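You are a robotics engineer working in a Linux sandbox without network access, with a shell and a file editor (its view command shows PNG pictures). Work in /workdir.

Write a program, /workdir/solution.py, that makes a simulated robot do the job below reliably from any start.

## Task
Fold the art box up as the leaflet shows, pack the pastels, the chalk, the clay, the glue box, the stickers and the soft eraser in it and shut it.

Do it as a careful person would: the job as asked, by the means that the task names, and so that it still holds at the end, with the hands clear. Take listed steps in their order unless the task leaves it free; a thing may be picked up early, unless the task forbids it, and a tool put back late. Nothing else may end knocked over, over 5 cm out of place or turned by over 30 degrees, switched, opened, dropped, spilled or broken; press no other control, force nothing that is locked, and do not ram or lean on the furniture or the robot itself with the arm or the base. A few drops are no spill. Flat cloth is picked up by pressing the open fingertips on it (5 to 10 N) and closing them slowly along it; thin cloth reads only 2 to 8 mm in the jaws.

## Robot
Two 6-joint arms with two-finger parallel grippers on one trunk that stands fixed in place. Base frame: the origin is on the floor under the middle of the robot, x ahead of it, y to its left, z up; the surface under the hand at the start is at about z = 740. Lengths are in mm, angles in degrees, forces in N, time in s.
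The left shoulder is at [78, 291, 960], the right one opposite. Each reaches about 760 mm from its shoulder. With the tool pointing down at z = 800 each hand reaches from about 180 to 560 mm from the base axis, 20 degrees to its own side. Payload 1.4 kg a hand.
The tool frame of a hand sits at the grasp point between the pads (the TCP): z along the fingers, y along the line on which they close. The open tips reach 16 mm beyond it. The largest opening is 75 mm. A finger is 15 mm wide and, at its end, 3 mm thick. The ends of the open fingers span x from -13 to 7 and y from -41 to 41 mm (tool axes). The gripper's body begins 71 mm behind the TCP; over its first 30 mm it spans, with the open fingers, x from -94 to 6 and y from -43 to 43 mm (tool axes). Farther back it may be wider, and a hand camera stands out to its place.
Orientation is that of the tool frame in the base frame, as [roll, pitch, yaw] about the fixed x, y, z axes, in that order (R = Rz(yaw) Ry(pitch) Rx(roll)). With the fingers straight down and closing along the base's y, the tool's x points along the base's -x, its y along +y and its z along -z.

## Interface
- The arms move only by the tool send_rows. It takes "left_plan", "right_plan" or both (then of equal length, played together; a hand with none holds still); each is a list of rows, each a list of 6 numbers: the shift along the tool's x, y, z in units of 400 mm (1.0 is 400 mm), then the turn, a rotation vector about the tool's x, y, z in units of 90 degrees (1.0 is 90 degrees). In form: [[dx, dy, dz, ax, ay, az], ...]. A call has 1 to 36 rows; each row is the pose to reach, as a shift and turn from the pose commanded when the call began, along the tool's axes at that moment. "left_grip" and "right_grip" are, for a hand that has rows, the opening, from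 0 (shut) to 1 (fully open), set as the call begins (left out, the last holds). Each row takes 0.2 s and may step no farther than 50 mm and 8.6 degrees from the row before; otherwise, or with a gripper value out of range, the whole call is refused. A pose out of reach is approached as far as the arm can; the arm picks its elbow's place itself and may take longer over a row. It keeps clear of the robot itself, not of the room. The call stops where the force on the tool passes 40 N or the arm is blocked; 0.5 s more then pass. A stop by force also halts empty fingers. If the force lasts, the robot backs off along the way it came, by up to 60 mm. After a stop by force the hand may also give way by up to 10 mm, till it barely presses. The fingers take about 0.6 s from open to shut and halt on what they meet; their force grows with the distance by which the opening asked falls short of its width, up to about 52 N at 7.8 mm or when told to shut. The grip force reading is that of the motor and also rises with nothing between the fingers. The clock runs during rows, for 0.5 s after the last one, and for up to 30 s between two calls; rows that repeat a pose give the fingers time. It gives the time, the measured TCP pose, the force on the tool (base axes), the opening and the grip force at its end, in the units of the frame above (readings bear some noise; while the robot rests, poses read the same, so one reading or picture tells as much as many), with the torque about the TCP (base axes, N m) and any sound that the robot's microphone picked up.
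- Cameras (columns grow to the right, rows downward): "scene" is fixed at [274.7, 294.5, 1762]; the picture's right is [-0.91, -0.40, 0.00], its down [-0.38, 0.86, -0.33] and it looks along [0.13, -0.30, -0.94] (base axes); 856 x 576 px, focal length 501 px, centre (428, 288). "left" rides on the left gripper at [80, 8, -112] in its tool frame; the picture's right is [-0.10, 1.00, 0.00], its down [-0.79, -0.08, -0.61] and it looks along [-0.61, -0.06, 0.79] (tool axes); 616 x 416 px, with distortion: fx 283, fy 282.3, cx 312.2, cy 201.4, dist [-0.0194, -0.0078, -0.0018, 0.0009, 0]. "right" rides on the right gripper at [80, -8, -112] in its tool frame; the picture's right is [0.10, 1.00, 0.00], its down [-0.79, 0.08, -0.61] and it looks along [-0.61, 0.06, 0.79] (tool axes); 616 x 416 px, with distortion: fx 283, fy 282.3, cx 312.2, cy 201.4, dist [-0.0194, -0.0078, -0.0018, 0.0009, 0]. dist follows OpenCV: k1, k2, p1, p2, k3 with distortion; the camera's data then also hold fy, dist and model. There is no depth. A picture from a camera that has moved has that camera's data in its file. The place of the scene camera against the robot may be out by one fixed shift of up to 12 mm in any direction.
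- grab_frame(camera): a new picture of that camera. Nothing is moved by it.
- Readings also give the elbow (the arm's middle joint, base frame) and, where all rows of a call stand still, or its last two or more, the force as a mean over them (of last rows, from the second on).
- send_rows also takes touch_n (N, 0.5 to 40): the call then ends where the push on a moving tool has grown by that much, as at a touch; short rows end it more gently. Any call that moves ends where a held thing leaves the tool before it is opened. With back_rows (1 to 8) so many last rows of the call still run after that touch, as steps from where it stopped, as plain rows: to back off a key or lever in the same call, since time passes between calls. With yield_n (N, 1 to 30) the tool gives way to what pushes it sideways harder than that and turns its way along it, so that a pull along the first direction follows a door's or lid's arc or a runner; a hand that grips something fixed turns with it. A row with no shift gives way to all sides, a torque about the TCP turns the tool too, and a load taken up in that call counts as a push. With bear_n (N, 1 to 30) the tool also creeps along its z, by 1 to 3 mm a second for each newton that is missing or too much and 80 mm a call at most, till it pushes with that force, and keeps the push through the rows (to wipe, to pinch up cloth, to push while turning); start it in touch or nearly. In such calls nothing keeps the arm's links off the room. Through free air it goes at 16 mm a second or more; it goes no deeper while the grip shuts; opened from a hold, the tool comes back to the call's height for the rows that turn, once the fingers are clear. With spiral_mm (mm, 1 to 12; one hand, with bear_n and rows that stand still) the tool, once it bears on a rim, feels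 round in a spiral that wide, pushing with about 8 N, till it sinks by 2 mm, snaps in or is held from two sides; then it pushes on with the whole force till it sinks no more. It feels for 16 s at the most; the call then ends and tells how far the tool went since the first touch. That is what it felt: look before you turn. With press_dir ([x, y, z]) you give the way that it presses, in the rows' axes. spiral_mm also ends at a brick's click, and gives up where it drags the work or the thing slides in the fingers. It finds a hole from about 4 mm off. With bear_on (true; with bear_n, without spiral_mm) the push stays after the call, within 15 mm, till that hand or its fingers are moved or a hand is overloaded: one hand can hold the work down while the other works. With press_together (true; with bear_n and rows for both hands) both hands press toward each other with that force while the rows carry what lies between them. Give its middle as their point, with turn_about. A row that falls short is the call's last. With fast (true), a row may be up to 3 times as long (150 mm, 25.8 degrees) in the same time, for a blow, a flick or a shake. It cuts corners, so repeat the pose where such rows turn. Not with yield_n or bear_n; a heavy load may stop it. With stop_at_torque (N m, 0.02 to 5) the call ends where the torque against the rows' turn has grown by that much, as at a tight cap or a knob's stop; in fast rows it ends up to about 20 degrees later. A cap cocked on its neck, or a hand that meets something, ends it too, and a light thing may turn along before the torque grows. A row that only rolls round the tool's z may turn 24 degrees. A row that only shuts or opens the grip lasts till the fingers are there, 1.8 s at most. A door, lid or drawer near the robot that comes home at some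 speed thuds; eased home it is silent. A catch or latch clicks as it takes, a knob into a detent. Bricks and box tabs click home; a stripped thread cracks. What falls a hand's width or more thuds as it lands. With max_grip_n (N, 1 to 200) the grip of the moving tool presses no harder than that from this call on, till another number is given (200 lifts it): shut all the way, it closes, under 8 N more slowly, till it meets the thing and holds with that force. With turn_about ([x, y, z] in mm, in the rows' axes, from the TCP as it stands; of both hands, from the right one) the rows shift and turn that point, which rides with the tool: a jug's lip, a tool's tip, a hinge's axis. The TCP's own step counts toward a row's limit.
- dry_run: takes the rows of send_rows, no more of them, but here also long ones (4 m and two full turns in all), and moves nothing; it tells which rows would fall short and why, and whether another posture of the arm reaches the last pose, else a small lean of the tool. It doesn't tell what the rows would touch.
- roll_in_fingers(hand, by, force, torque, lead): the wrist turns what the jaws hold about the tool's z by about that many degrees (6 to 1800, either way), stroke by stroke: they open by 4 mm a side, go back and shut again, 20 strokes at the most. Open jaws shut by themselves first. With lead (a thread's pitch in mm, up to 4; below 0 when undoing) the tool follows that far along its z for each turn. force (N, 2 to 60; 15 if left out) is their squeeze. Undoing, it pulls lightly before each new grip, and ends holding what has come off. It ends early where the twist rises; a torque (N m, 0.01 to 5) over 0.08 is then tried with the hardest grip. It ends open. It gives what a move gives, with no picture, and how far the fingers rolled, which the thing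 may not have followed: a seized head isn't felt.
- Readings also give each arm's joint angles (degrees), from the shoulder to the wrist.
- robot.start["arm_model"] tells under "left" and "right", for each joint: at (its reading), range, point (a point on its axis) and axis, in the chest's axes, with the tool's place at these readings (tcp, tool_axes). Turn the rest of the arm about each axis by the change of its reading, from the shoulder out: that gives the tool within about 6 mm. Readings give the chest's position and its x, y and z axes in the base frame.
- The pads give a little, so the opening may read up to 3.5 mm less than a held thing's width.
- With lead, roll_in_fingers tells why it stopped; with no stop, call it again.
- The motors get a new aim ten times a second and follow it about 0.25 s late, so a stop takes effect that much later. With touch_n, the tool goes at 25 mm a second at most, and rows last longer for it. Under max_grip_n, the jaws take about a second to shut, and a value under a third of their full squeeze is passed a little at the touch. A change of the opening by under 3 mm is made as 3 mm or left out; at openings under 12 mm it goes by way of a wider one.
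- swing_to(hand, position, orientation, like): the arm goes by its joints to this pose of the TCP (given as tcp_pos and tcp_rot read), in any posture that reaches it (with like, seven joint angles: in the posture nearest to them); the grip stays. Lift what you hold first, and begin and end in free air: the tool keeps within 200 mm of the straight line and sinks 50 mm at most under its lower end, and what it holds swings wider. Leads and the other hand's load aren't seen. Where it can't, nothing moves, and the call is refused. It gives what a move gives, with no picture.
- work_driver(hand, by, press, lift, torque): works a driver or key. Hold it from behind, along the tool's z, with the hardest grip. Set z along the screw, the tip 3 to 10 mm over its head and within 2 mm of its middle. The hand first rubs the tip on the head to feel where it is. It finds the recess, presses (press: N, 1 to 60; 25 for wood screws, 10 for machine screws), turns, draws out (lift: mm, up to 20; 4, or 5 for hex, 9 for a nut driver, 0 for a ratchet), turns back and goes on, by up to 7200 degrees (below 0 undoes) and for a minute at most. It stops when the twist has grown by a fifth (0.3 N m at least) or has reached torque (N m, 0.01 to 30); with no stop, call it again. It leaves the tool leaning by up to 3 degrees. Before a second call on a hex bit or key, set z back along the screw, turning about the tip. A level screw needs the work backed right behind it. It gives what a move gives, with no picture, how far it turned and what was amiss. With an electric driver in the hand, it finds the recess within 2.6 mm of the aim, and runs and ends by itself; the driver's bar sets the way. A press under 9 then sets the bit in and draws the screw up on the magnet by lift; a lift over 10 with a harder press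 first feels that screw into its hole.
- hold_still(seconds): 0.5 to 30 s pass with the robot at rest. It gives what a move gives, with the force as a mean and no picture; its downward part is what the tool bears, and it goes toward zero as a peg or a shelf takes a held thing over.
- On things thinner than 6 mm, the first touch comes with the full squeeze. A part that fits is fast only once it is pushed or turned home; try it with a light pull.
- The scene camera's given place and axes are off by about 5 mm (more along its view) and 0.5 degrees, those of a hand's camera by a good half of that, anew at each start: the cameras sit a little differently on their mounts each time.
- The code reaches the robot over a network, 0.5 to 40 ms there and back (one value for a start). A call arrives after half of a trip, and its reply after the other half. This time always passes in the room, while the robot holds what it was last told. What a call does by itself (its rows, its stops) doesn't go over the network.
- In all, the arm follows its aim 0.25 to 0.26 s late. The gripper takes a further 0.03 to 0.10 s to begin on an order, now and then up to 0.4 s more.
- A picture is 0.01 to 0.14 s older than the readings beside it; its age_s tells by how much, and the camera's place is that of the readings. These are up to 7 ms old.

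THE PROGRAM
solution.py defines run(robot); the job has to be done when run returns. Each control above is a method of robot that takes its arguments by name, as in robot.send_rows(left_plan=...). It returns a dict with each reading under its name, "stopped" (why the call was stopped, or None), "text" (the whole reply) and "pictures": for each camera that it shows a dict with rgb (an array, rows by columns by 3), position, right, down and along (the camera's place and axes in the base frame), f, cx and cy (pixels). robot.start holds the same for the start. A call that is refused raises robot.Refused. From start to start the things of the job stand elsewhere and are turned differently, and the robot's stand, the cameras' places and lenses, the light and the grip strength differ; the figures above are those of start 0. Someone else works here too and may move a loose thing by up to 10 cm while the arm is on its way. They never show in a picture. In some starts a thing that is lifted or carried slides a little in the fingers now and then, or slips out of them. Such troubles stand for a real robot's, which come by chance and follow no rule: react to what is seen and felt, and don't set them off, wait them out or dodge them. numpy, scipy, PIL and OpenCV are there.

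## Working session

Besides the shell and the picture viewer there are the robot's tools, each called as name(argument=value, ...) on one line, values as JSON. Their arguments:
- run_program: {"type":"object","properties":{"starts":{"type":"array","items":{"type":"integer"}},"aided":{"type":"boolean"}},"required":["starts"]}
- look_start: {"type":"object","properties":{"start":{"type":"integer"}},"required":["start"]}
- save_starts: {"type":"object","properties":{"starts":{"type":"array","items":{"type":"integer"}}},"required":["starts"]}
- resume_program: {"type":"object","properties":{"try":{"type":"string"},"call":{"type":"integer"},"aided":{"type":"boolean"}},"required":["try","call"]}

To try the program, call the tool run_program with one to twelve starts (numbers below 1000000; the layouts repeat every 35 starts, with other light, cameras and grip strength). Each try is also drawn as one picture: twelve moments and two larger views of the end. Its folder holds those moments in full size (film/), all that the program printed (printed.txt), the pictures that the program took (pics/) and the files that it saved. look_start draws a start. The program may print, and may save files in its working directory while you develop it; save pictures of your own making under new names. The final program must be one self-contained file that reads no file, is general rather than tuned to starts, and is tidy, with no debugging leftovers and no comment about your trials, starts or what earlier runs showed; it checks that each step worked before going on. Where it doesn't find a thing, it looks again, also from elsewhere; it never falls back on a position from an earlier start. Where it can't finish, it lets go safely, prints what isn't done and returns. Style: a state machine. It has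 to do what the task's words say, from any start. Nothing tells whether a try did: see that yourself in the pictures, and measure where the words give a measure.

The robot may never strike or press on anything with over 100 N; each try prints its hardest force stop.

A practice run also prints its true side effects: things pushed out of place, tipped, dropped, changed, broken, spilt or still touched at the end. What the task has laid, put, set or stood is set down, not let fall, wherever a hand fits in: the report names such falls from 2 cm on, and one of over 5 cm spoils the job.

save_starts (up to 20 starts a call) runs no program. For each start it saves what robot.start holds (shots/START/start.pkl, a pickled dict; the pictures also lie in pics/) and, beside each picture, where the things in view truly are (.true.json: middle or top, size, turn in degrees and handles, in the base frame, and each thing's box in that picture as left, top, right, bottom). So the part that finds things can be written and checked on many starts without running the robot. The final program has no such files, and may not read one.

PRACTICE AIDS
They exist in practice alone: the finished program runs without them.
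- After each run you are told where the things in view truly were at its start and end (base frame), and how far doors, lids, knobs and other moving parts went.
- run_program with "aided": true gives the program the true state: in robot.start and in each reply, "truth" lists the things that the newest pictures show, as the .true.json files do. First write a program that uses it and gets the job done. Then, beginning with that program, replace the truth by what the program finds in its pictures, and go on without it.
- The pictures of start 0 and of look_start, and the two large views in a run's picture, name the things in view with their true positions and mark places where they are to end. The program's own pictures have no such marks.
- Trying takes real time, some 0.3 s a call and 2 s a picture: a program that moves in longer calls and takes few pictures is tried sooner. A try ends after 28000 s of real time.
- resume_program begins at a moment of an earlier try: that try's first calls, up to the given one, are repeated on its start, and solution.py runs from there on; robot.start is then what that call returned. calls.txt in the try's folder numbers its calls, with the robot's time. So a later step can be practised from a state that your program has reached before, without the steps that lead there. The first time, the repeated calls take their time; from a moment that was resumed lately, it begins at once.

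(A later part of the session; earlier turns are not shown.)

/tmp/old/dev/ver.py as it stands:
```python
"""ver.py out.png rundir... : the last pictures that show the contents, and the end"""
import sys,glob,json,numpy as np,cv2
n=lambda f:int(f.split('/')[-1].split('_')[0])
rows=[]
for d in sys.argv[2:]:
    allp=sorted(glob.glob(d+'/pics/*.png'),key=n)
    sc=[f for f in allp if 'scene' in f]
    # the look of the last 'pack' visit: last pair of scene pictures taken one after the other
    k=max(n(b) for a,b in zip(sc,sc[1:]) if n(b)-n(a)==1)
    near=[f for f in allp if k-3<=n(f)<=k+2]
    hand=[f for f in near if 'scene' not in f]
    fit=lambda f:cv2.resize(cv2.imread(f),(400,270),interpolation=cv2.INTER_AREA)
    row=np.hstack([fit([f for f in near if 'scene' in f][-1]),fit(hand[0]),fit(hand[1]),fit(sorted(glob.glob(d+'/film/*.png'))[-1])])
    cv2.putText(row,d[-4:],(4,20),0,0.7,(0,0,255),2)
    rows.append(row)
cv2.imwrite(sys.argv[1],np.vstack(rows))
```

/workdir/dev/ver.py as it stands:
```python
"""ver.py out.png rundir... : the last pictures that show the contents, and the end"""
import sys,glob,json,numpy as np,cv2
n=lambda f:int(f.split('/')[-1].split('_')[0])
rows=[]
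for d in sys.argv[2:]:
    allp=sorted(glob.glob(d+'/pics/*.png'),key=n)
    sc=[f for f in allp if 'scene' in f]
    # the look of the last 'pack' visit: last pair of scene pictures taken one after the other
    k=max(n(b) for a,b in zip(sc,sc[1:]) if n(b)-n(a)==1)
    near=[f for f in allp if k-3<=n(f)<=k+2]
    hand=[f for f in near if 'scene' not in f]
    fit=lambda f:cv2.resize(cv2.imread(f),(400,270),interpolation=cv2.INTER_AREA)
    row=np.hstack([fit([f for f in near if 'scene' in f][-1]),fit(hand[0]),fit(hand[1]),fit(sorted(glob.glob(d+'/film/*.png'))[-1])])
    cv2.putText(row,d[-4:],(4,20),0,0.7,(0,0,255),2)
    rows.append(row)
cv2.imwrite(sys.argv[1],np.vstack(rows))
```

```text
truly, parts that move: art box left side turns from 90 (shut) to 0 (open) degrees: 0 at the start, -2.5 to 161 on the way, 89.7 at the end; art box left front ear turns from 90 (shut) to 0 (open) degrees: -0 at the start, -77.9 to 145.2 on the way, 89.6 at the end; art box left back ear turns from 90 (shut) to 0 (open) degrees: 0 at the start, -77.8 to 172 on the way, 89.5 at the end; art box lid flap turns from 90 (shut) to 0 (open) degrees: 0 at the start, -0.3 to 149.5 on the way, 85.3 at the end; art box front wall turns from 90 (shut) to 0 (open) degrees: -0 at the start, -0 to 90.5 on the way, 89.5 at the end; art box left lid wing turns from 90 (shut) to 0 (open) degrees: 0 at the start, 0 to 149.9 on the way, 88.1 at the end; art box back wall turns from 90 (shut) to 0 (open) degrees: -0 at the start, -2 to 90.5 on the way, 87.8 at the end; art box wall top turns from 90 (shut) to 0 (open) degrees: -0 at the start, -0 to 91.9 on the way, 83.3 at the end
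The box is folded up, packed and shut.

start 3045: the program ran to its end; ended at 883 s after 496 calls; force stops 0; side effects: none; picture: runs/107_start3045/film.png
truly, at the start (base frame, mm): art box middle [523.0, -47.0, 741.0], turned -22.0 degrees; pastels middle [557.0, 374.0, 748.0], turned -116.0 degrees; art box inside top [524.0, -46.0, 743.0], turned -22.0 degrees; chalk middle [407.0, 266.0, 750.0], turned -54.0 degrees; clay middle [367.0, 392.0, 749.0], turned 12.0 degrees; glue box middle [397.0, -404.0, 750.0], turned 89.0 degrees; stickers middle [399.0, -304.0, 750.0], turned -73.0 degrees; soft eraser middle [659.0, -300.0, 748.0], turned -97.0 degrees; art box left front ear middle [363.0, -105.0, 741.0], turned to -0.0 degrees (shut 90.0, open 0.0); art box left side middle [404.0, 0.0, 741.0], turned to 0.0 degrees (shut 90.0, open 0.0); art box wall top middle [471.0, -180.0, 741.0], turned to -0.0 degrees (shut 90.0, open 0.0); art box front wall middle [482.0, -153.0, 741.0], turned to -0.0 degrees (shut 90.0, open 0.0); art box inner wall middle [460.0, -208.0, 741.0], turned to -0.0 degrees (shut 90.0, open 0.0); art box left back ear middle [446.0, 104.0, 741.0], turned to 0.0 degrees (shut 90.0, open 0.0); art box left lid wing middle [497.0, 205.0, 741.0], turned to 0.0 degrees (shut 90.0, open 0.0); art box right front ear middle [601.0, -199.0, 741.0], turned to -0.0 degrees (shut 90.0, open 0.0)
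truly, at the end (base frame, mm): art box middle [400.0, -44.0, 741.0], turned 9.0 degrees; art box wall top middle [413.0, -126.0, 795.0], turned to 81.4 degrees (shut 90.0, open 0.0); art box front wall middle [414.0, -129.0, 768.0], turned to 89.5 degrees (shut 90.0, open 0.0); art box inner wall middle [412.0, -122.0, 769.0], turned to 97.7 degrees (shut 90.0, open 0.0); art box lid flap middle [412.0, -118.0, 770.0], turned to 86.6 degrees (shut 90.0, open 0.0); art box left side middle [300.0, -60.0, 768.0], turned to 89.7 degrees (shut 90.0, open 0.0); art box left lid wing middle [303.0, -55.0, 773.0], turned to 88.2 degrees (shut 90.0, open 0.0); art box lid middle [399.0, -37.0, 793.0], turned to 93.2 degrees (shut 90.0, open 0.0); art box back wall middle [386.0, 43.0, 768.0], turned to 87.7 degrees (shut 90.0, open 0.0); art box right lid wing middle [495.0, -25.0, 773.0], turned to 91.5 degrees (shut 90.0, open 0.0); art box right side middle [500.0, -28.0, 768.0], turned to 89.7 degrees (shut 90.0, open 0.0)
truly, parts that move: art box left front ear turns from 90 (shut) to 0 (open) degrees: -0 at the start, -77.4 to 145.3 on the way, 89.6 at the end; art box left side turns from 90 (shut) to 0 (open) degrees: 0 at the start, -0.2 to 160.9 on the way, 89.7 at the end; art box wall top turns from 90 (shut) to 0 (open) degrees: -0 at the start, -0 to 91.8 on the way, 81.4 at the end; art box front wall turns from 90 (shut) to 0 (open) degrees: -0 at the start, -0 to 90.5 on the way, 89.5 at the end; art box inner wall turns from 90 (shut) to 0 (open) degrees: -0 at the start, -0 to 120.2 on the way, 97.7 at the end; art box left back ear turns from 90 (shut) to 0 (open) degrees: 0 at the start, -77.4 to 172 on the way, 89.6 at the end; art box left lid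 wing turns from 90 (shut) to 0 (open) degrees: 0 at the start, 0 to 150 on the way, 88.2 at the end; art box right front ear turns from 90 (shut) to 0 (open) degrees: -0 at the start, -73.2 to 145.4 on the way, 89.6 at the end
The box is folded up, packed and shut.

start 3046: the program ran to its end; ended at 891 s after 471 calls; force stops 0; side effects: none; picture: runs/107_start3046/film.png
truly, at the start (base frame, mm): art box middle [451.0, -93.0, 741.0], turned -18.0 degrees; pastels middle [402.0, 380.0, 748.0], turned -176.0 degrees; art box inside top [452.0, -92.0, 743.0], turned -18.0 degrees; chalk middle [520.0, 353.0, 750.0], turned -43.0 degrees; clay middle [404.0, 477.0, 749.0], turned 125.0 degrees; glue box middle [311.0, -371.0, 750.0], turned -176.0 degrees; stickers middle [406.0, -365.0, 750.0], turned 68.0 degrees; soft eraser middle [561.0, -368.0, 748.0], turned -144.0 degrees; art box left lid wing middle [410.0, 157.0, 741.0], turned to 0.0 degrees (shut 90.0, open 0.0); art box left back ear middle [365.0, 54.0, 741.0], turned to 0.0 degrees (shut 90.0, open 0.0); art box left front ear middle [294.0, -160.0, 741.0], turned to -0.0 degrees (shut 90.0, open 0.0); art box lid middle [520.0, 117.0, 741.0], turned to 0.0 degrees (shut 90.0, open 0.0); art box back wall middle [486.0, 14.0, 741.0], turned to -0.0 degrees (shut 90.0, open 0.0); art box lid flap middle [553.0, 215.0, 741.0], turned to 0.0 degrees (shut 90.0, open 0.0); art box front wall middle [416.0, -201.0, 741.0], turned to -0.0 degrees (shut 90.0, open 0.0); art box wall top middle [406.0, -229.0, 741.0], turned to -0.0 degrees (shut 90.0, open 0.0)
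truly, at the end (base frame, mm): art box inside top [373.0, -39.0, 743.0], turned 10.0 degrees; art box wall top middle [387.0, -123.0, 795.0], turned to 90.0 degrees (shut 90.0, open 0.0); art box front wall middle [388.0, -126.0, 768.0], turned to 89.5 degrees (shut 90.0, open 0.0); art box inner wall middle [386.0, -119.0, 768.0], turned to 89.2 degrees (shut 90.0, open 0.0); art box lid flap middle [386.0, -115.0, 766.0], turned to 85.2 degrees (shut 90.0, open 0.0); art box back wall middle [359.0, 46.0, 768.0], turned to 87.7 degrees (shut 90.0, open 0.0); art box left side middle [273.0, -57.0, 768.0], turned to 90.3 degrees (shut 90.0, open 0.0); art box left lid wing middle [276.0, -52.0, 770.0], turned to 88.1 degrees (shut 90.0, open 0.0); art box lid middle [372.0, -34.0, 791.0], turned to 94.6 degrees (shut 90.0, open 0.0); art box right lid wing middle [469.0, -20.0, 770.0], turned to 88.1 degrees (shut 90.0, open 0.0); art box right side middle [474.0, -24.0, 768.0], turned to 89.7 degrees (shut 90.0, open 0.0)
truly, parts that move: art box left lid wing turns from 90 (shut) to 0 (open) degrees: 0 at the start, -0.1 to 150.3 on the way, 88.1 at the end; art box left back ear turns from 90 (shut) to 0 (open) degrees: 0 at the start, -75.7 to 172 on the way, 89.5 at the end; art box left front ear turns from 90 (shut) to 0 (open) degrees: -0 at the start, -75.8 to 145.1 on the way, 89.6 at the end; art box lid turns from 90 (shut) to 0 (open) degrees: 0 at the start, -1.6 to 94.6 on the way, 94.6 at the end; art box back wall turns from 90 (shut) to 0 (open) degrees: -0 at the start, -2.1 to 90.5 on the way, 87.7 at the end; art box lid flap turns from 90 (shut) to 0 (open) degrees: 0 at the start, -1.2 to 148.6 on the way, 85.2 at the end; art box front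 wall turns from 90 (shut) to 0 (open) degrees: -0 at the start, -0 to 90.5 on the way, 89.5 at the end; art box wall top turns from 90 (shut) to 0 (open) degrees: -0 at the start, -0 to 97.3 on the way, 90 at the end
The box is folded up, packed and shut.
```

```bash
cd /workdir; python3 dev/ver.py /tmp/v1.png runs/107_start303[5-8]; python3 dev/ver.py /tmp/v2.png runs/107_start3039 runs/107_start304[0-2]; python3 dev/ver.py /tmp/v3.png runs/107_start304[3-6]; ls -la /tmp/v?.png
```

```text
-rw-r--r-- 1 agent agent 2408765 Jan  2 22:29 /tmp/v1.png
-rw-r--r-- 1 agent agent 2388176 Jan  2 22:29 /tmp/v2.png
-rw-r--r-- 1 agent agent 2409006 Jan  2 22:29 /tmp/v3.png
```

View /tmp/v1.png

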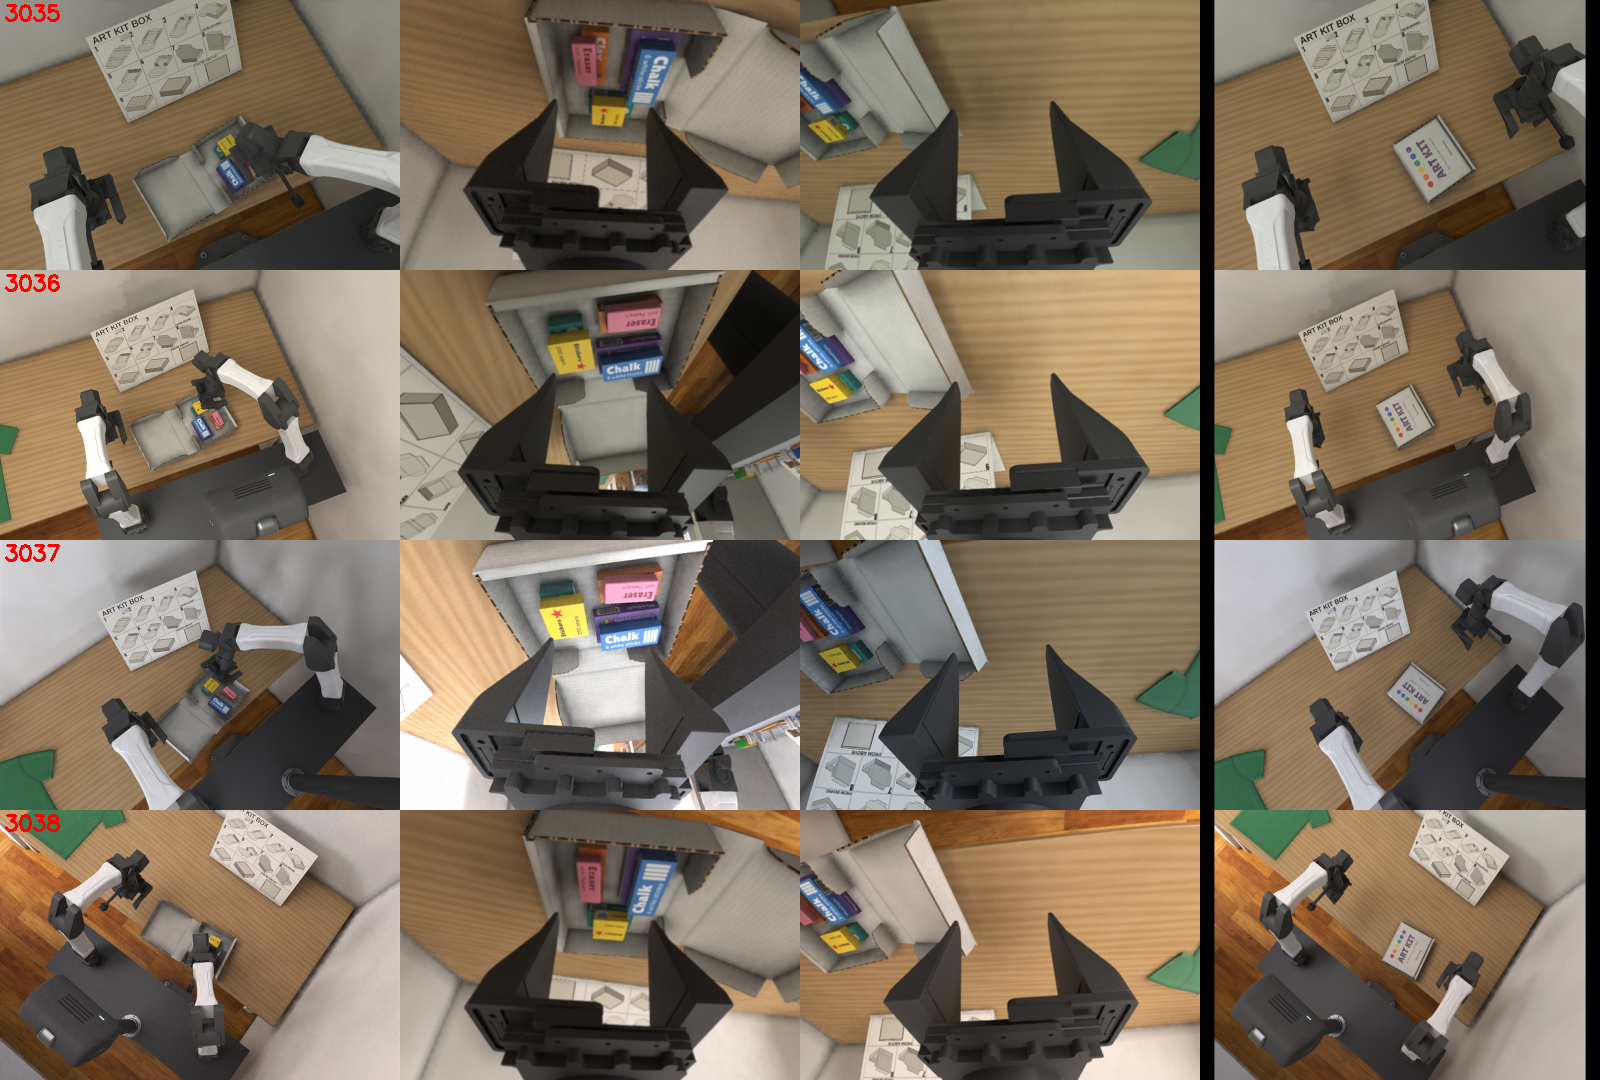

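View /tmp/v2.png

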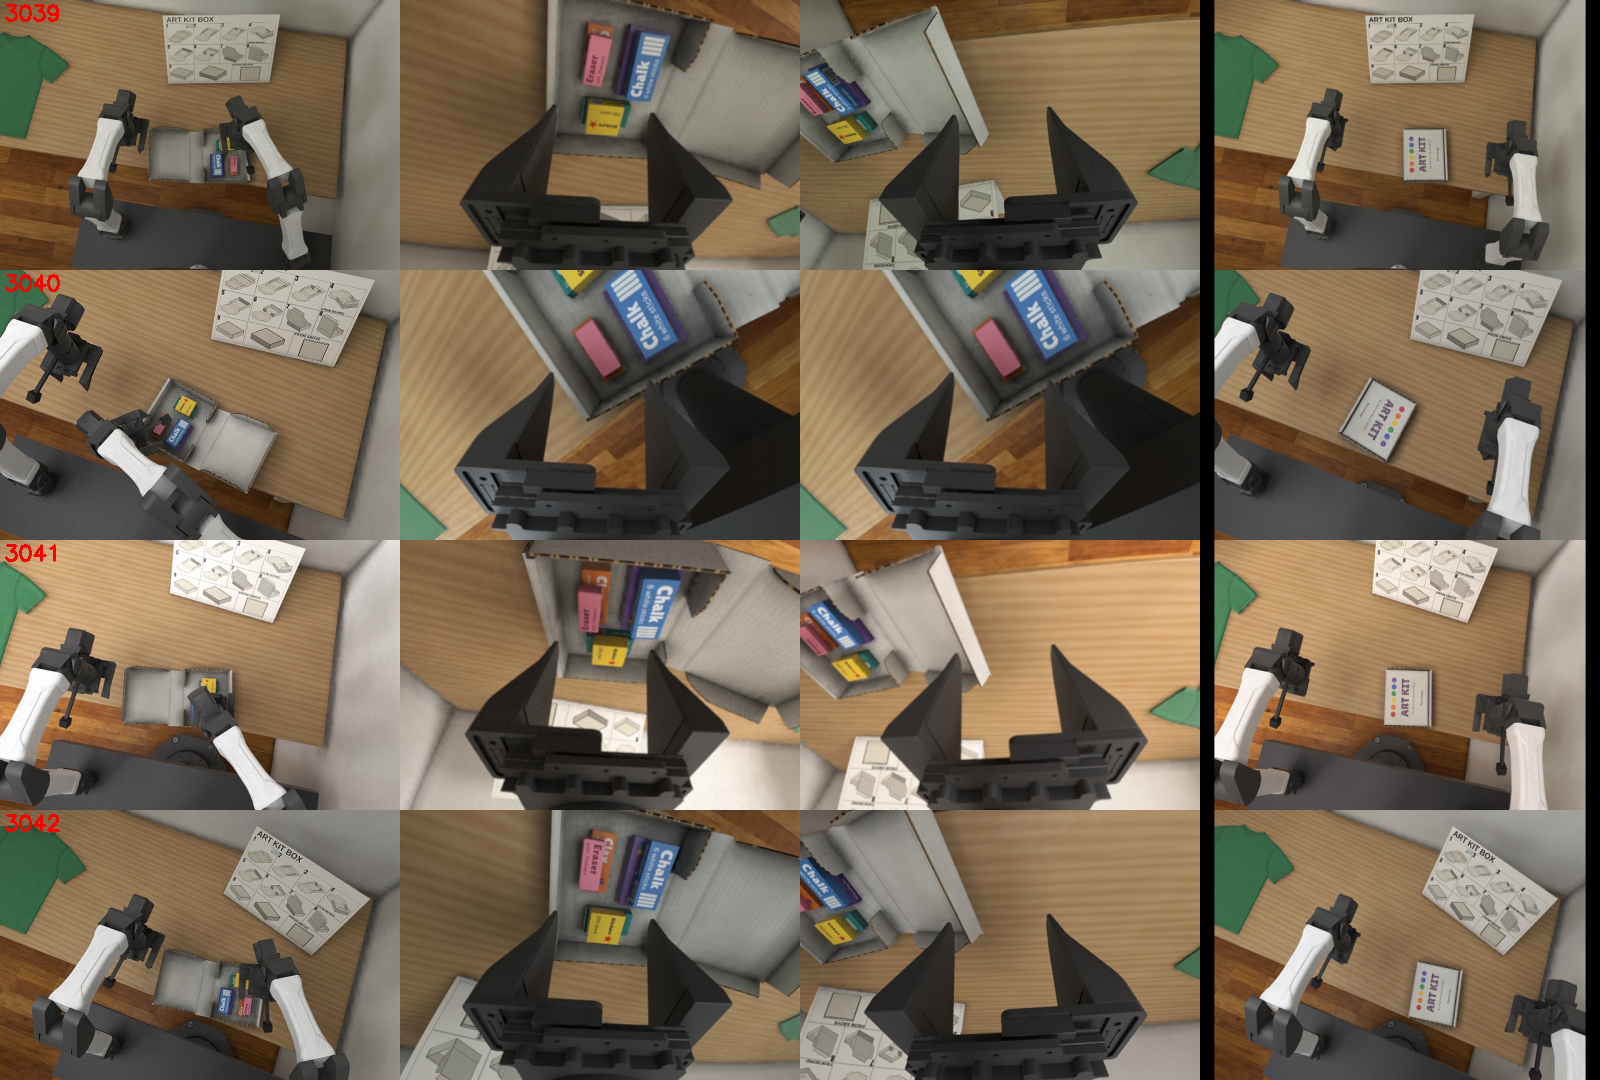

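View /tmp/v3.png

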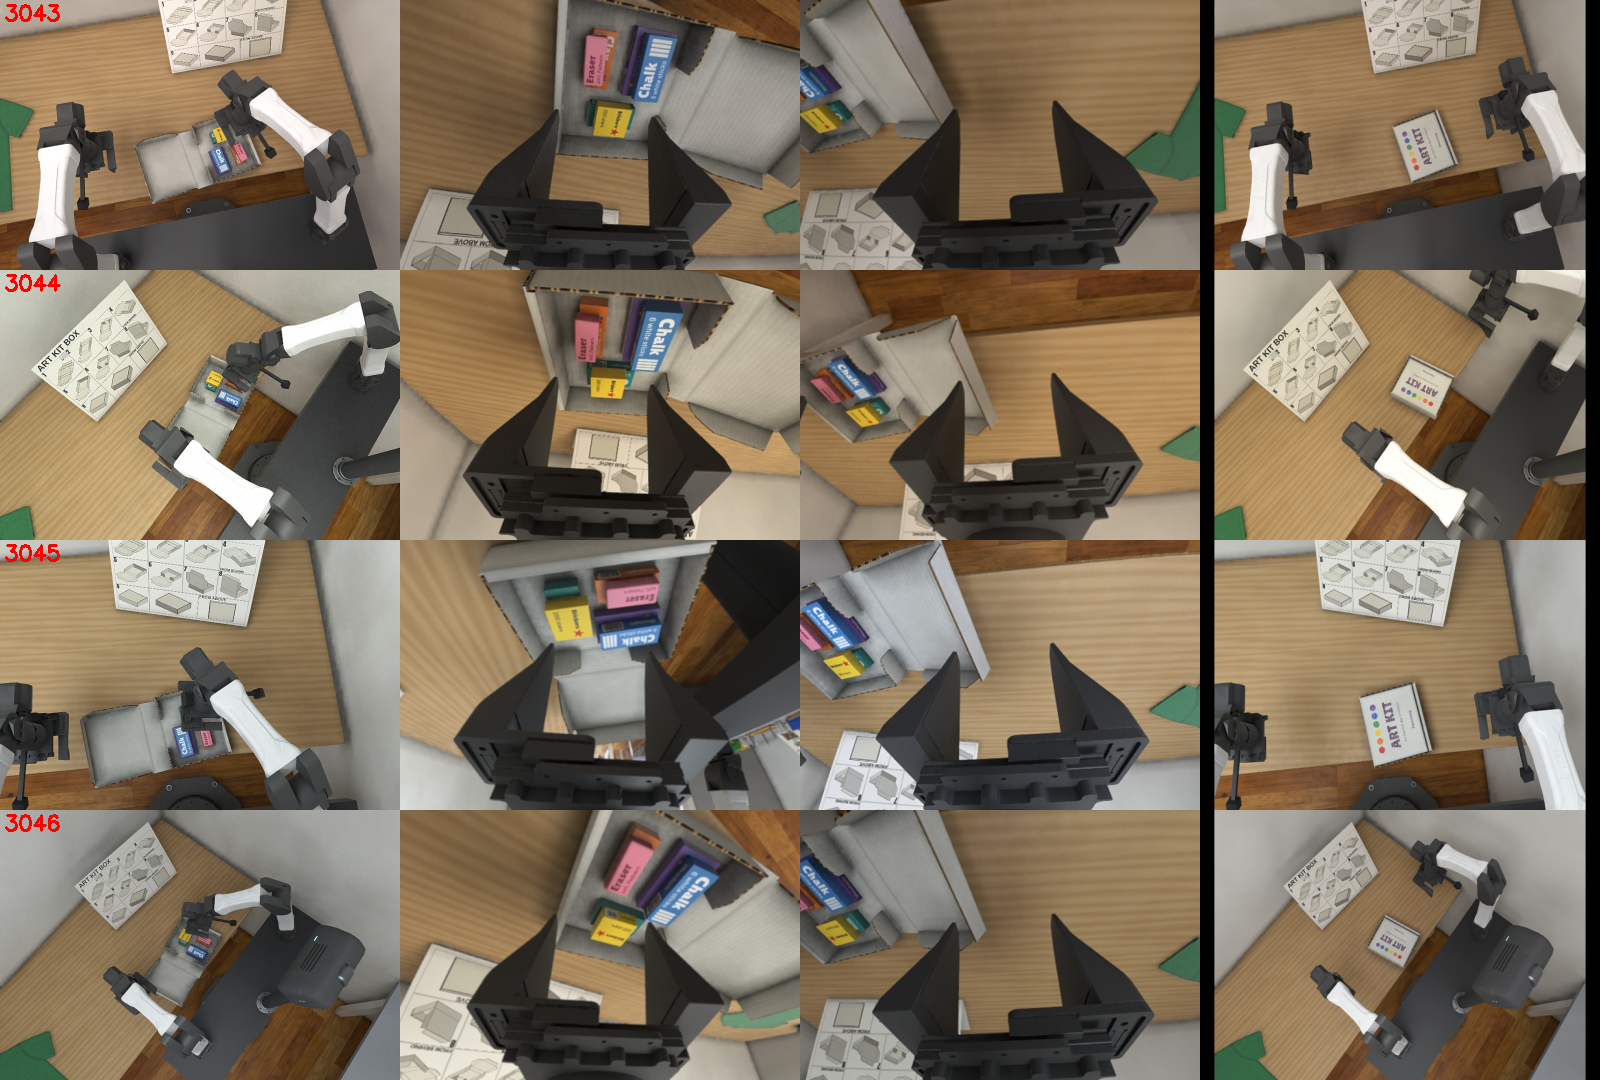

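run_program(starts=[3047,3048,3049,3050,3051,3052,3053,3054,3055,3056,3057,3058])

```text
start 3047: the program ran to its end; ended at 890 s after 484 calls; force stops 0; side effects: none; picture: runs/108_start3047/film.png
truly, at the start (base frame, mm): art box middle [399.0, -88.0, 741.0], turned 6.0 degrees; pastels middle [450.0, 363.0, 748.0], turned -93.0 degrees; art box inside top [399.0, -86.0, 743.0], turned 6.0 degrees; chalk middle [532.0, 271.0, 750.0], turned -74.0 degrees; clay middle [630.0, 369.0, 749.0], turned -69.0 degrees; glue box middle [565.0, -395.0, 750.0], turned -17.0 degrees; stickers middle [347.0, -390.0, 750.0], turned 85.0 degrees; soft eraser middle [431.0, -406.0, 748.0], turned -134.0 degrees; art box front wall middle [411.0, -200.0, 741.0], turned to -0.0 degrees (shut 90.0, open 0.0); art box wall top middle [415.0, -230.0, 741.0], turned to -0.0 degrees (shut 90.0, open 0.0); art box lid middle [375.0, 132.0, 741.0], turned to 0.0 degrees (shut 90.0, open 0.0); art box left lid wing middle [257.0, 122.0, 741.0], turned to 0.0 degrees (shut 90.0, open 0.0); art box inner wall middle [418.0, -259.0, 741.0], turned to -0.0 degrees (shut 90.0, open 0.0); art box left front ear middle [284.0, -214.0, 741.0], turned to -0.0 degrees (shut 90.0, open 0.0); art box back wall middle [387.0, 25.0, 741.0], turned to -0.0 degrees (shut 90.0, open 0.0); art box left back ear middle [259.0, 10.0, 741.0], turned to 0.0 degrees (shut 90.0, open 0.0)
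truly, at the end (base frame, mm): art box wall top middle [388.0, -121.0, 795.0], turned to 87.5 degrees (shut 90.0, open 0.0); art box front wall middle [388.0, -125.0, 768.0], turned to 89.5 degrees (shut 90.0, open 0.0); art box inner wall middle [387.0, -117.0, 769.0], turned to 91.8 degrees (shut 90.0, open 0.0); art box lid flap middle [386.0, -113.0, 766.0], turned to 85.2 degrees (shut 90.0, open 0.0); art box left side middle [274.0, -56.0, 768.0], turned to 90.2 degrees (shut 90.0, open 0.0); art box left lid wing middle [277.0, -51.0, 770.0], turned to 88.1 degrees (shut 90.0, open 0.0); art box back wall middle [359.0, 48.0, 768.0], turned to 87.8 degrees (shut 90.0, open 0.0); art box lid middle [373.0, -32.0, 791.0], turned to 94.6 degrees (shut 90.0, open 0.0); art box right lid wing middle [468.0, -19.0, 770.0], turned to 91.6 degrees (shut 90.0, open 0.0); art box right side middle [474.0, -22.0, 768.0], turned to 89.7 degrees (shut 90.0, open 0.0)
truly, parts that move: art box front wall turns from 90 (shut) to 0 (open) degrees: -0 at the start, -0 to 90.5 on the way, 89.5 at the end; art box wall top turns from 90 (shut) to 0 (open) degrees: -0 at the start, -0 to 97.2 on the way, 87.5 at the end; art box lid turns from 90 (shut) to 0 (open) degrees: 0 at the start, -0.8 to 94.6 on the way, 94.6 at the end; art box left lid wing turns from 90 (shut) to 0 (open) degrees: 0 at the start, 0 to 149.5 on the way, 88.1 at the end; art box inner wall turns from 90 (shut) to 0 (open) degrees: -0 at the start, -0 to 119.9 on the way, 91.8 at the end; art box left front ear turns from 90 (shut) to 0 (open) degrees: -0 at the start, -77.7 to 145.1 on the way, 89.6 at the end; art box back wall turns from 90 (shut) to 0 (open) degrees: -0 at the start, -2 to 90.5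 on the way, 87.8 at the end; art box left back ear turns from 90 (shut) to 0 (open) degrees: 0 at the start, -77.6 to 172 on the way, 89.5 at the end
The box is folded up, packed and shut.

start 3048: the program ran to its end; ended at 990 s after 532 calls; force stops 0; side effects: none; picture: runs/108_start3048/film.png
truly, at the start (base frame, mm): art box middle [386.0, -65.0, 741.0], turned 33.0 degrees; pastels middle [287.0, 365.0, 748.0], turned -161.0 degrees; art box inside top [385.0, -63.0, 743.0], turned 33.0 degrees; chalk middle [549.0, 138.0, 750.0], turned 64.0 degrees; clay middle [525.0, 376.0, 749.0], turned 152.0 degrees; glue box middle [523.0, -315.0, 750.0], turned -30.0 degrees; stickers middle [295.0, -345.0, 750.0], turned -108.0 degrees; soft eraser middle [560.0, -407.0, 748.0], turned -45.0 degrees; art box left side middle [278.0, -134.0, 741.0], turned to 0.0 degrees (shut 90.0, open 0.0); art box left front ear middle [340.0, -229.0, 741.0], turned to -0.0 degrees (shut 90.0, open 0.0); art box left back ear middle [218.0, -40.0, 741.0], turned to 0.0 degrees (shut 90.0, open 0.0); art box front wall middle [448.0, -160.0, 741.0], turned to -0.0 degrees (shut 90.0, open 0.0); art box wall top middle [464.0, -185.0, 741.0], turned to -0.0 degrees (shut 90.0, open 0.0); art box back wall middle [325.0, 30.0, 741.0], turned to -0.0 degrees (shut 90.0, open 0.0); art box inner wall middle [480.0, -210.0, 741.0], turned to -0.0 degrees (shut 90.0, open 0.0); art box lid flap middle [210.0, 208.0, 741.0], turned to 0.0 degrees (shut 90.0, open 0.0)
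truly, at the end (base frame, mm): art box middle [375.0, -36.0, 741.0], turned 9.0 degrees; art box wall top middle [389.0, -119.0, 795.0], turned to 89.8 degrees (shut 90.0, open 0.0); art box front wall middle [389.0, -122.0, 768.0], turned to 89.5 degrees (shut 90.0, open 0.0); art box inner wall middle [388.0, -115.0, 768.0], turned to 89.4 degrees (shut 90.0, open 0.0); art box lid flap middle [387.0, -110.0, 767.0], turned to 85.8 degrees (shut 90.0, open 0.0); art box back wall middle [361.0, 50.0, 768.0], turned to 87.7 degrees (shut 90.0, open 0.0); art box left side middle [275.0, -53.0, 768.0], turned to 89.7 degrees (shut 90.0, open 0.0); art box left lid wing middle [278.0, -48.0, 771.0], turned to 88.1 degrees (shut 90.0, open 0.0); art box lid middle [374.0, -29.0, 792.0], turned to 94.0 degrees (shut 90.0, open 0.0); art box right lid wing middle [470.0, -16.0, 771.0], turned to 91.5 degrees (shut 90.0, open 0.0); art box right side middle [475.0, -20.0, 768.0], turned to 89.7 degrees (shut 90.0, open 0.0)
truly, parts that move: art box left side turns from 90 (shut) to 0 (open) degrees: 0 at the start, 0 to 161.1 on the way, 89.7 at the end; art box left front ear turns from 90 (shut) to 0 (open) degrees: -0 at the start, -78 to 144.6 on the way, 89.6 at the end; art box left back ear turns from 90 (shut) to 0 (open) degrees: 0 at the start, -77.9 to 172 on the way, 89.5 at the end; art box front wall turns from 90 (shut) to 0 (open) degrees: -0 at the start, -0 to 90.5 on the way, 89.5 at the end; art box wall top turns from 90 (shut) to 0 (open) degrees: -0 at the start, -0 to 97.5 on the way, 89.8 at the end; art box back wall turns from 90 (shut) to 0 (open) degrees: -0 at the start, -2 to 90.5 on the way, 87.7 at the end; art box inner wall turns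 from 90 (shut) to 0 (open) degrees: -0 at the start, -0 to 119.8 on the way, 89.4 at the end; art box lid flap turns from 90 (shut) to 0 (open) degrees: 0 at the start, -0.4 to 148.6 on the way, 85.8 at the end
The box is folded up, packed and shut.

start 3049: the program ran to its end; ended at 1159 s after 623 calls; force stops 0; side effects: none; picture: runs/108_start3049/film.png
truly, at the start (base frame, mm): art box middle [420.0, -366.0, 741.0], turned -38.0 degrees; pastels middle [653.0, 64.0, 748.0], turned 143.0 degrees; art box inside top [421.0, -365.0, 743.0], turned -38.0 degrees; chalk middle [702.0, -84.0, 750.0], turned 128.0 degrees; clay middle [505.0, 8.0, 749.0], turned -29.0 degrees; glue box middle [88.0, -512.0, 750.0], turned -110.0 degrees; stickers middle [216.0, -611.0, 750.0], turned -5.0 degrees; soft eraser middle [337.0, -622.0, 748.0], turned -35.0 degrees; art box inner wall middle [315.0, -503.0, 741.0], turned to -0.0 degrees (shut 90.0, open 0.0); art box wall top middle [333.0, -480.0, 741.0], turned to -0.0 degrees (shut 90.0, open 0.0); art box left front ear middle [250.0, -377.0, 741.0], turned to -0.0 degrees (shut 90.0, open 0.0); art box front wall middle [351.0, -456.0, 741.0], turned to -0.0 degrees (shut 90.0, open 0.0); art box right front ear middle [453.0, -534.0, 741.0], turned to -0.0 degrees (shut 90.0, open 0.0); art box left side middle [319.0, -288.0, 741.0], turned to 0.0 degrees (shut 90.0, open 0.0)
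truly, at the end (base frame, mm): art box middle [423.0, -144.0, 741.0], turned 9.0 degrees; art box wall top middle [437.0, -226.0, 795.0], turned to 89.6 degrees (shut 90.0, open 0.0); art box front wall middle [437.0, -230.0, 768.0], turned to 89.5 degrees (shut 90.0, open 0.0); art box lid flap middle [435.0, -218.0, 772.0], turned to 87.1 degrees (shut 90.0, open 0.0); art box inner wall middle [436.0, -222.0, 768.0], turned to 89.7 degrees (shut 90.0, open 0.0); art box left lid wing middle [327.0, -156.0, 773.0], turned to 91.5 degrees (shut 90.0, open 0.0); art box left side middle [323.0, -160.0, 768.0], turned to 89.8 degrees (shut 90.0, open 0.0); art box lid middle [422.0, -137.0, 794.0], turned to 92.6 degrees (shut 90.0, open 0.0); art box right lid wing middle [518.0, -124.0, 773.0], turned to 91.4 degrees (shut 90.0, open 0.0); art box back wall middle [409.0, -57.0, 768.0], turned to 87.6 degrees (shut 90.0, open 0.0); art box right side middle [523.0, -127.0, 768.0], turned to 89.7 degrees (shut 90.0, open 0.0); art kit leaflet middle [743.0, -412.0, 873.0], turned -131.0 degrees
truly, parts that move: art box inner wall turns from 90 (shut) to 0 (open) degrees: -0 at the start, -0 to 120 on the way, 89.7 at the end; art box wall top turns from 90 (shut) to 0 (open) degrees: -0 at the start, -0 to 97.6 on the way, 89.6 at the end; art box left front ear turns from 90 (shut) to 0 (open) degrees: -0 at the start, -77.5 to 145 on the way, 89.8 at the end; art box front wall turns from 90 (shut) to 0 (open) degrees: -0 at the start, -0 to 90.5 on the way, 89.5 at the end; art box right front ear turns from 90 (shut) to 0 (open) degrees: -0 at the start, -74.3 to 145.8 on the way, 89.6 at the end; art box left side turns from 90 (shut) to 0 (open) degrees: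 0 at the start, -0.1 to 160.9 on the way, 89.8 at the end; art box left lid wing turns from 90 (shut) to 0 (open) degrees: 0 at the start, 0 to 155.7 on the way, 91.5 at the end; art box left back ear turns from 90 (shut) to 0 (open) degrees: 0 at the start, -77.4 to 172 on the way, 89.6 at the end
The box is folded up, packed and shut.

start 3050: the program ran to its end; ended at 949 s after 528 calls; force stops 0; side effects: none; picture: runs/108_start3050/film.png
truly, at the start (base frame, mm): art box middle [386.0, -16.0, 741.0], turned 12.0 degrees; pastels middle [308.0, 534.0, 748.0], turned 38.0 degrees; art box inside top [386.0, -14.0, 743.0], turned 12.0 degrees; chalk middle [392.0, 419.0, 750.0], turned -82.0 degrees; clay middle [587.0, 338.0, 749.0], turned -77.0 degrees; glue box middle [357.0, -349.0, 750.0], turned 40.0 degrees; stickers middle [542.0, -322.0, 750.0], turned -97.0 degrees; soft eraser middle [304.0, -258.0, 748.0], turned -74.0 degrees; art box left front ear middle [285.0, -153.0, 741.0], turned to -0.0 degrees (shut 90.0, open 0.0); art box left side middle [261.0, -43.0, 741.0], turned to 0.0 degrees (shut 90.0, open 0.0); art box front wall middle [411.0, -126.0, 741.0], turned to -0.0 degrees (shut 90.0, open 0.0); art box wall top middle [417.0, -155.0, 741.0], turned to -0.0 degrees (shut 90.0, open 0.0); art box inner wall middle [423.0, -184.0, 741.0], turned to -0.0 degrees (shut 90.0, open 0.0); art box left back ear middle [237.0, 67.0, 741.0], turned to 0.0 degrees (shut 90.0, open 0.0); art box back wall middle [362.0, 95.0, 741.0], turned to -0.0 degrees (shut 90.0, open 0.0); art box right front ear middle [535.0, -98.0, 741.0], turned to -0.0 degrees (shut 90.0, open 0.0)
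truly, at the end (base frame, mm): art box wall top middle [386.0, -121.0, 795.0], turned to 87.4 degrees (shut 90.0, open 0.0); art box front wall middle [387.0, -124.0, 768.0], turned to 89.5 degrees (shut 90.0, open 0.0); art box inner wall middle [386.0, -117.0, 769.0], turned to 91.8 degrees (shut 90.0, open 0.0); art box lid flap middle [385.0, -113.0, 766.0], turned to 85.2 degrees (shut 90.0, open 0.0); art box left side middle [273.0, -55.0, 768.0], turned to 89.7 degrees (shut 90.0, open 0.0); art box back wall middle [359.0, 48.0, 768.0], turned to 87.8 degrees (shut 90.0, open 0.0); art box left lid wing middle [277.0, -50.0, 770.0], turned to 91.0 degrees (shut 90.0, open 0.0); art box lid middle [372.0, -32.0, 791.0], turned to 94.5 degrees (shut 90.0, open 0.0); art box right lid wing middle [468.0, -19.0, 770.0], turned to 91.3 degrees (shut 90.0, open 0.0); art box right side middle [473.0, -22.0, 768.0], turned to 89.7 degrees (shut 90.0, open 0.0)
truly, parts that move: art box left front ear turns from 90 (shut) to 0 (open) degrees: -0 at the start, -78.1 to 144.7 on the way, 89.6 at the end; art box left side turns from 90 (shut) to 0 (open) degrees: 0 at the start, 0 to 161.1 on the way, 89.7 at the end; art box front wall turns from 90 (shut) to 0 (open) degrees: -0 at the start, -0 to 90.5 on the way, 89.5 at the end; art box wall top turns from 90 (shut) to 0 (open) degrees: -0 at the start, -0 to 93.8 on the way, 87.4 at the end; art box inner wall turns from 90 (shut) to 0 (open) degrees: -0 at the start, -0 to 120.7 on the way, 91.8 at the end; art box left back ear turns from 90 (shut) to 0 (open) degrees: 0 at the start, -78 to 172 on the way, 89.5 at the end; art box back wall turns from 90 (shut) to 0 (open) degrees: -0 at the start, -0.5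 to 90.5 on the way, 87.8 at the end; art box right front ear turns from 90 (shut) to 0 (open) degrees: -0 at the start, -58.5 to 145.1 on the way, 89.6 at the end
pack: an arm was stopped in row 5 (left hand): the held thing left the tool; the commanded pose is now the measured one
The box is folded up, packed and shut.

start 3051: the program ran to its end; ended at 933 s after 504 calls; force stops 0; side effects: none; picture: runs/108_start3051/film.png
truly, at the start (base frame, mm): art box middle [364.0, -77.0, 741.0], turned -25.0 degrees; pastels middle [409.0, 345.0, 748.0], turned 141.0 degrees; art box inside top [365.0, -75.0, 743.0], turned -25.0 degrees; chalk middle [275.0, 279.0, 750.0], turned 171.0 degrees; clay middle [665.0, 237.0, 749.0], turned -148.0 degrees; glue box middle [327.0, -342.0, 750.0], turned -31.0 degrees; stickers middle [458.0, -423.0, 750.0], turned 173.0 degrees; soft eraser middle [491.0, -295.0, 748.0], turned -179.0 degrees; art box front wall middle [316.0, -180.0, 741.0], turned to -0.0 degrees (shut 90.0, open 0.0); art box wall top middle [304.0, -207.0, 741.0], turned to -0.0 degrees (shut 90.0, open 0.0); art box inner wall middle [291.0, -233.0, 741.0], turned to -0.0 degrees (shut 90.0, open 0.0); art box right front ear middle [433.0, -233.0, 741.0], turned to -0.0 degrees (shut 90.0, open 0.0); art box right side middle [480.0, -131.0, 741.0], turned to 0.0 degrees (shut 90.0, open 0.0); art box left front ear middle [200.0, -125.0, 741.0], turned to -0.0 degrees (shut 90.0, open 0.0); art box left side middle [248.0, -23.0, 741.0], turned to 0.0 degrees (shut 90.0, open 0.0); art box back wall middle [412.0, 26.0, 741.0], turned to -0.0 degrees (shut 90.0, open 0.0)
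truly, at the end (base frame, mm): art box inside top [399.0, -85.0, 743.0], turned 10.0 degrees; art box wall top middle [415.0, -168.0, 795.0], turned to 84.6 degrees (shut 90.0, open 0.0); art box front wall middle [416.0, -172.0, 768.0], turned to 89.5 degrees (shut 90.0, open 0.0); art box inner wall middle [414.0, -165.0, 769.0], turned to 94.6 degrees (shut 90.0, open 0.0); art box lid flap middle [413.0, -160.0, 766.0], turned to 85.3 degrees (shut 90.0, open 0.0); art box left side middle [300.0, -105.0, 768.0], turned to 89.7 degrees (shut 90.0, open 0.0); art box left lid wing middle [303.0, -100.0, 771.0], turned to 88.1 degrees (shut 90.0, open 0.0); art box lid middle [398.0, -79.0, 791.0], turned to 94.5 degrees (shut 90.0, open 0.0); art box right lid wing middle [495.0, -64.0, 771.0], turned to 88.3 degrees (shut 90.0, open 0.0); art box right side middle [500.0, -68.0, 768.0], turned to 89.7 degrees (shut 90.0, open 0.0); art box back wall middle [384.0, 0.0, 768.0], turned to 87.7 degrees (shut 90.0, open 0.0)
truly, parts that move: art box front wall turns from 90 (shut) to 0 (open) degrees: -0 at the start, -0 to 90.5 on the way, 89.5 at the end; art box wall top turns from 90 (shut) to 0 (open) degrees: -0 at the start, -0 to 96.5 on the way, 84.6 at the end; art box inner wall turns from 90 (shut) to 0 (open) degrees: -0 at the start, -0 to 120 on the way, 94.6 at the end; art box right front ear turns from 90 (shut) to 0 (open) degrees: -0 at the start, -75.1 to 144.9 on the way, 89.6 at the end; art box right side turns from 90 (shut) to 0 (open) degrees: 0 at the start, 0 to 160.5 on the way, 89.7 at the end; art box left front ear turns from 90 (shut) to 0 (open) degrees: -0 at the start, -77.6 to 145.3 on the way, 89.6 at the end; art box left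 side turns from 90 (shut) to 0 (open) degrees: 0 at the start, 0 to 161 on the way, 89.7 at the end; art box back wall turns from 90 (shut) to 0 (open) degrees: -0 at the start, -2.1 to 90.5 on the way, 87.7 at the end
The box is folded up, packed and shut.

start 3052: the program ran to its end; ended at 1187 s after 649 calls; force stops 0; side effects: none; picture: runs/108_start3052/film.png
truly, at the start (base frame, mm): art box middle [358.0, -341.0, 741.0], turned -66.0 degrees; pastels middle [771.0, -144.0, 748.0], turned -113.0 degrees; art box inside top [360.0, -340.0, 743.0], turned -66.0 degrees; chalk middle [713.0, 35.0, 750.0], turned -68.0 degrees; clay middle [643.0, -70.0, 749.0], turned -38.0 degrees; glue box middle [379.0, -687.0, 750.0], turned -41.0 degrees; stickers middle [67.0, -482.0, 750.0], turned 125.0 degrees; soft eraser middle [321.0, -582.0, 748.0], turned 133.0 degrees; art box front wall middle [255.0, -387.0, 741.0], turned to -0.0 degrees (shut 90.0, open 0.0); art box wall top middle [227.0, -399.0, 741.0], turned to -0.0 degrees (shut 90.0, open 0.0); art box left front ear middle [204.0, -269.0, 741.0], turned to -0.0 degrees (shut 90.0, open 0.0); art box inner wall middle [200.0, -410.0, 741.0], turned to -0.0 degrees (shut 90.0, open 0.0); art box left side middle [306.0, -224.0, 741.0], turned to 0.0 degrees (shut 90.0, open 0.0); art box right front ear middle [307.0, -503.0, 741.0], turned to -0.0 degrees (shut 90.0, open 0.0); art box right side middle [410.0, -458.0, 741.0], turned to 0.0 degrees (shut 90.0, open 0.0); art box back wall middle [462.0, -295.0, 741.0], turned to -0.0 degrees (shut 90.0, open 0.0)
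truly, at the end (base frame, mm): art box middle [423.0, -158.0, 741.0], turned -6.0 degrees; art box wall top middle [414.0, -241.0, 795.0], turned to 90.1 degrees (shut 90.0, open 0.0); art box front wall middle [413.0, -244.0, 768.0], turned to 89.5 degrees (shut 90.0, open 0.0); art box inner wall middle [414.0, -237.0, 768.0], turned to 89.1 degrees (shut 90.0, open 0.0); art box lid flap middle [415.0, -232.0, 768.0], turned to 86.0 degrees (shut 90.0, open 0.0); art box lid middle [424.0, -151.0, 792.0], turned to 93.8 degrees (shut 90.0, open 0.0); art box left lid wing middle [326.0, -143.0, 772.0], turned to 88.3 degrees (shut 90.0, open 0.0); art box left side middle [322.0, -146.0, 768.0], turned to 90.0 degrees (shut 90.0, open 0.0); art box right side middle [524.0, -169.0, 768.0], turned to 89.7 degrees (shut 90.0, open 0.0); art box left back ear middle [361.0, -67.0, 768.0], turned to 89.5 degrees (shut 90.0, open 0.0); art box back wall middle [433.0, -70.0, 768.0], turned to 87.7 degrees (shut 90.0, open 0.0); art kit leaflet middle [648.0, -575.0, 873.0], turned -138.0 degrees
truly, parts that move: art box front wall turns from 90 (shut) to 0 (open) degrees: -0 at the start, -0 to 90.5 on the way, 89.5 at the end; art box wall top turns from 90 (shut) to 0 (open) degrees: -0 at the start, -0 to 97.4 on the way, 90.1 at the end; art box left front ear turns from 90 (shut) to 0 (open) degrees: -0 at the start, -78.2 to 144.6 on the way, 89.6 at the end; art box inner wall turns from 90 (shut) to 0 (open) degrees: -0 at the start, -0 to 120.2 on the way, 89.1 at the end; art box left side turns from 90 (shut) to 0 (open) degrees: 0 at the start, -0.3 to 161.1 on the way, 90 at the end; art box right front ear turns from 90 (shut) to 0 (open) degrees: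 -0 at the start, -76.6 to 146.7 on the way, 89.6 at the end; art box right side turns from 90 (shut) to 0 (open) degrees: 0 at the start, 0 to 160.8 on the way, 89.7 at the end; art box back wall turns from 90 (shut) to 0 (open) degrees: -0 at the start, -2 to 90.5 on the way, 87.7 at the end
The box is folded up, packed and shut.

start 3053: the program ran to its end; ended at 1033 s after 588 calls; force stops 0; side effects: none; picture: runs/108_start3053/film.png
truly, at the start (base frame, mm): art box middle [410.0, -90.0, 741.0], turned 152.0 degrees; pastels middle [650.0, 228.0, 748.0], turned -2.0 degrees; art box inside top [409.0, -92.0, 743.0], turned 152.0 degrees; chalk middle [373.0, 310.0, 750.0], turned -175.0 degrees; clay middle [471.0, 400.0, 749.0], turned -46.0 degrees; glue box middle [653.0, -434.0, 750.0], turned -18.0 degrees; stickers middle [511.0, -399.0, 750.0], turned -99.0 degrees; soft eraser middle [573.0, -313.0, 748.0], turned -29.0 degrees; art box lid flap middle [258.0, -377.0, 741.0], turned to 0.0 degrees (shut 90.0, open 0.0); art box lid middle [306.0, -286.0, 741.0], turned to 0.0 degrees (shut 90.0, open 0.0); art box left lid wing middle [408.0, -344.0, 741.0], turned to 0.0 degrees (shut 90.0, open 0.0); art box right lid wing middle [201.0, -234.0, 741.0], turned to 0.0 degrees (shut 90.0, open 0.0); art box back wall middle [357.0, -190.0, 741.0], turned to -0.0 degrees (shut 90.0, open 0.0); art box left back ear middle [470.0, -250.0, 741.0], turned to 0.0 degrees (shut 90.0, open 0.0); art box right back ear middle [244.0, -130.0, 741.0], turned to 0.0 degrees (shut 90.0, open 0.0)
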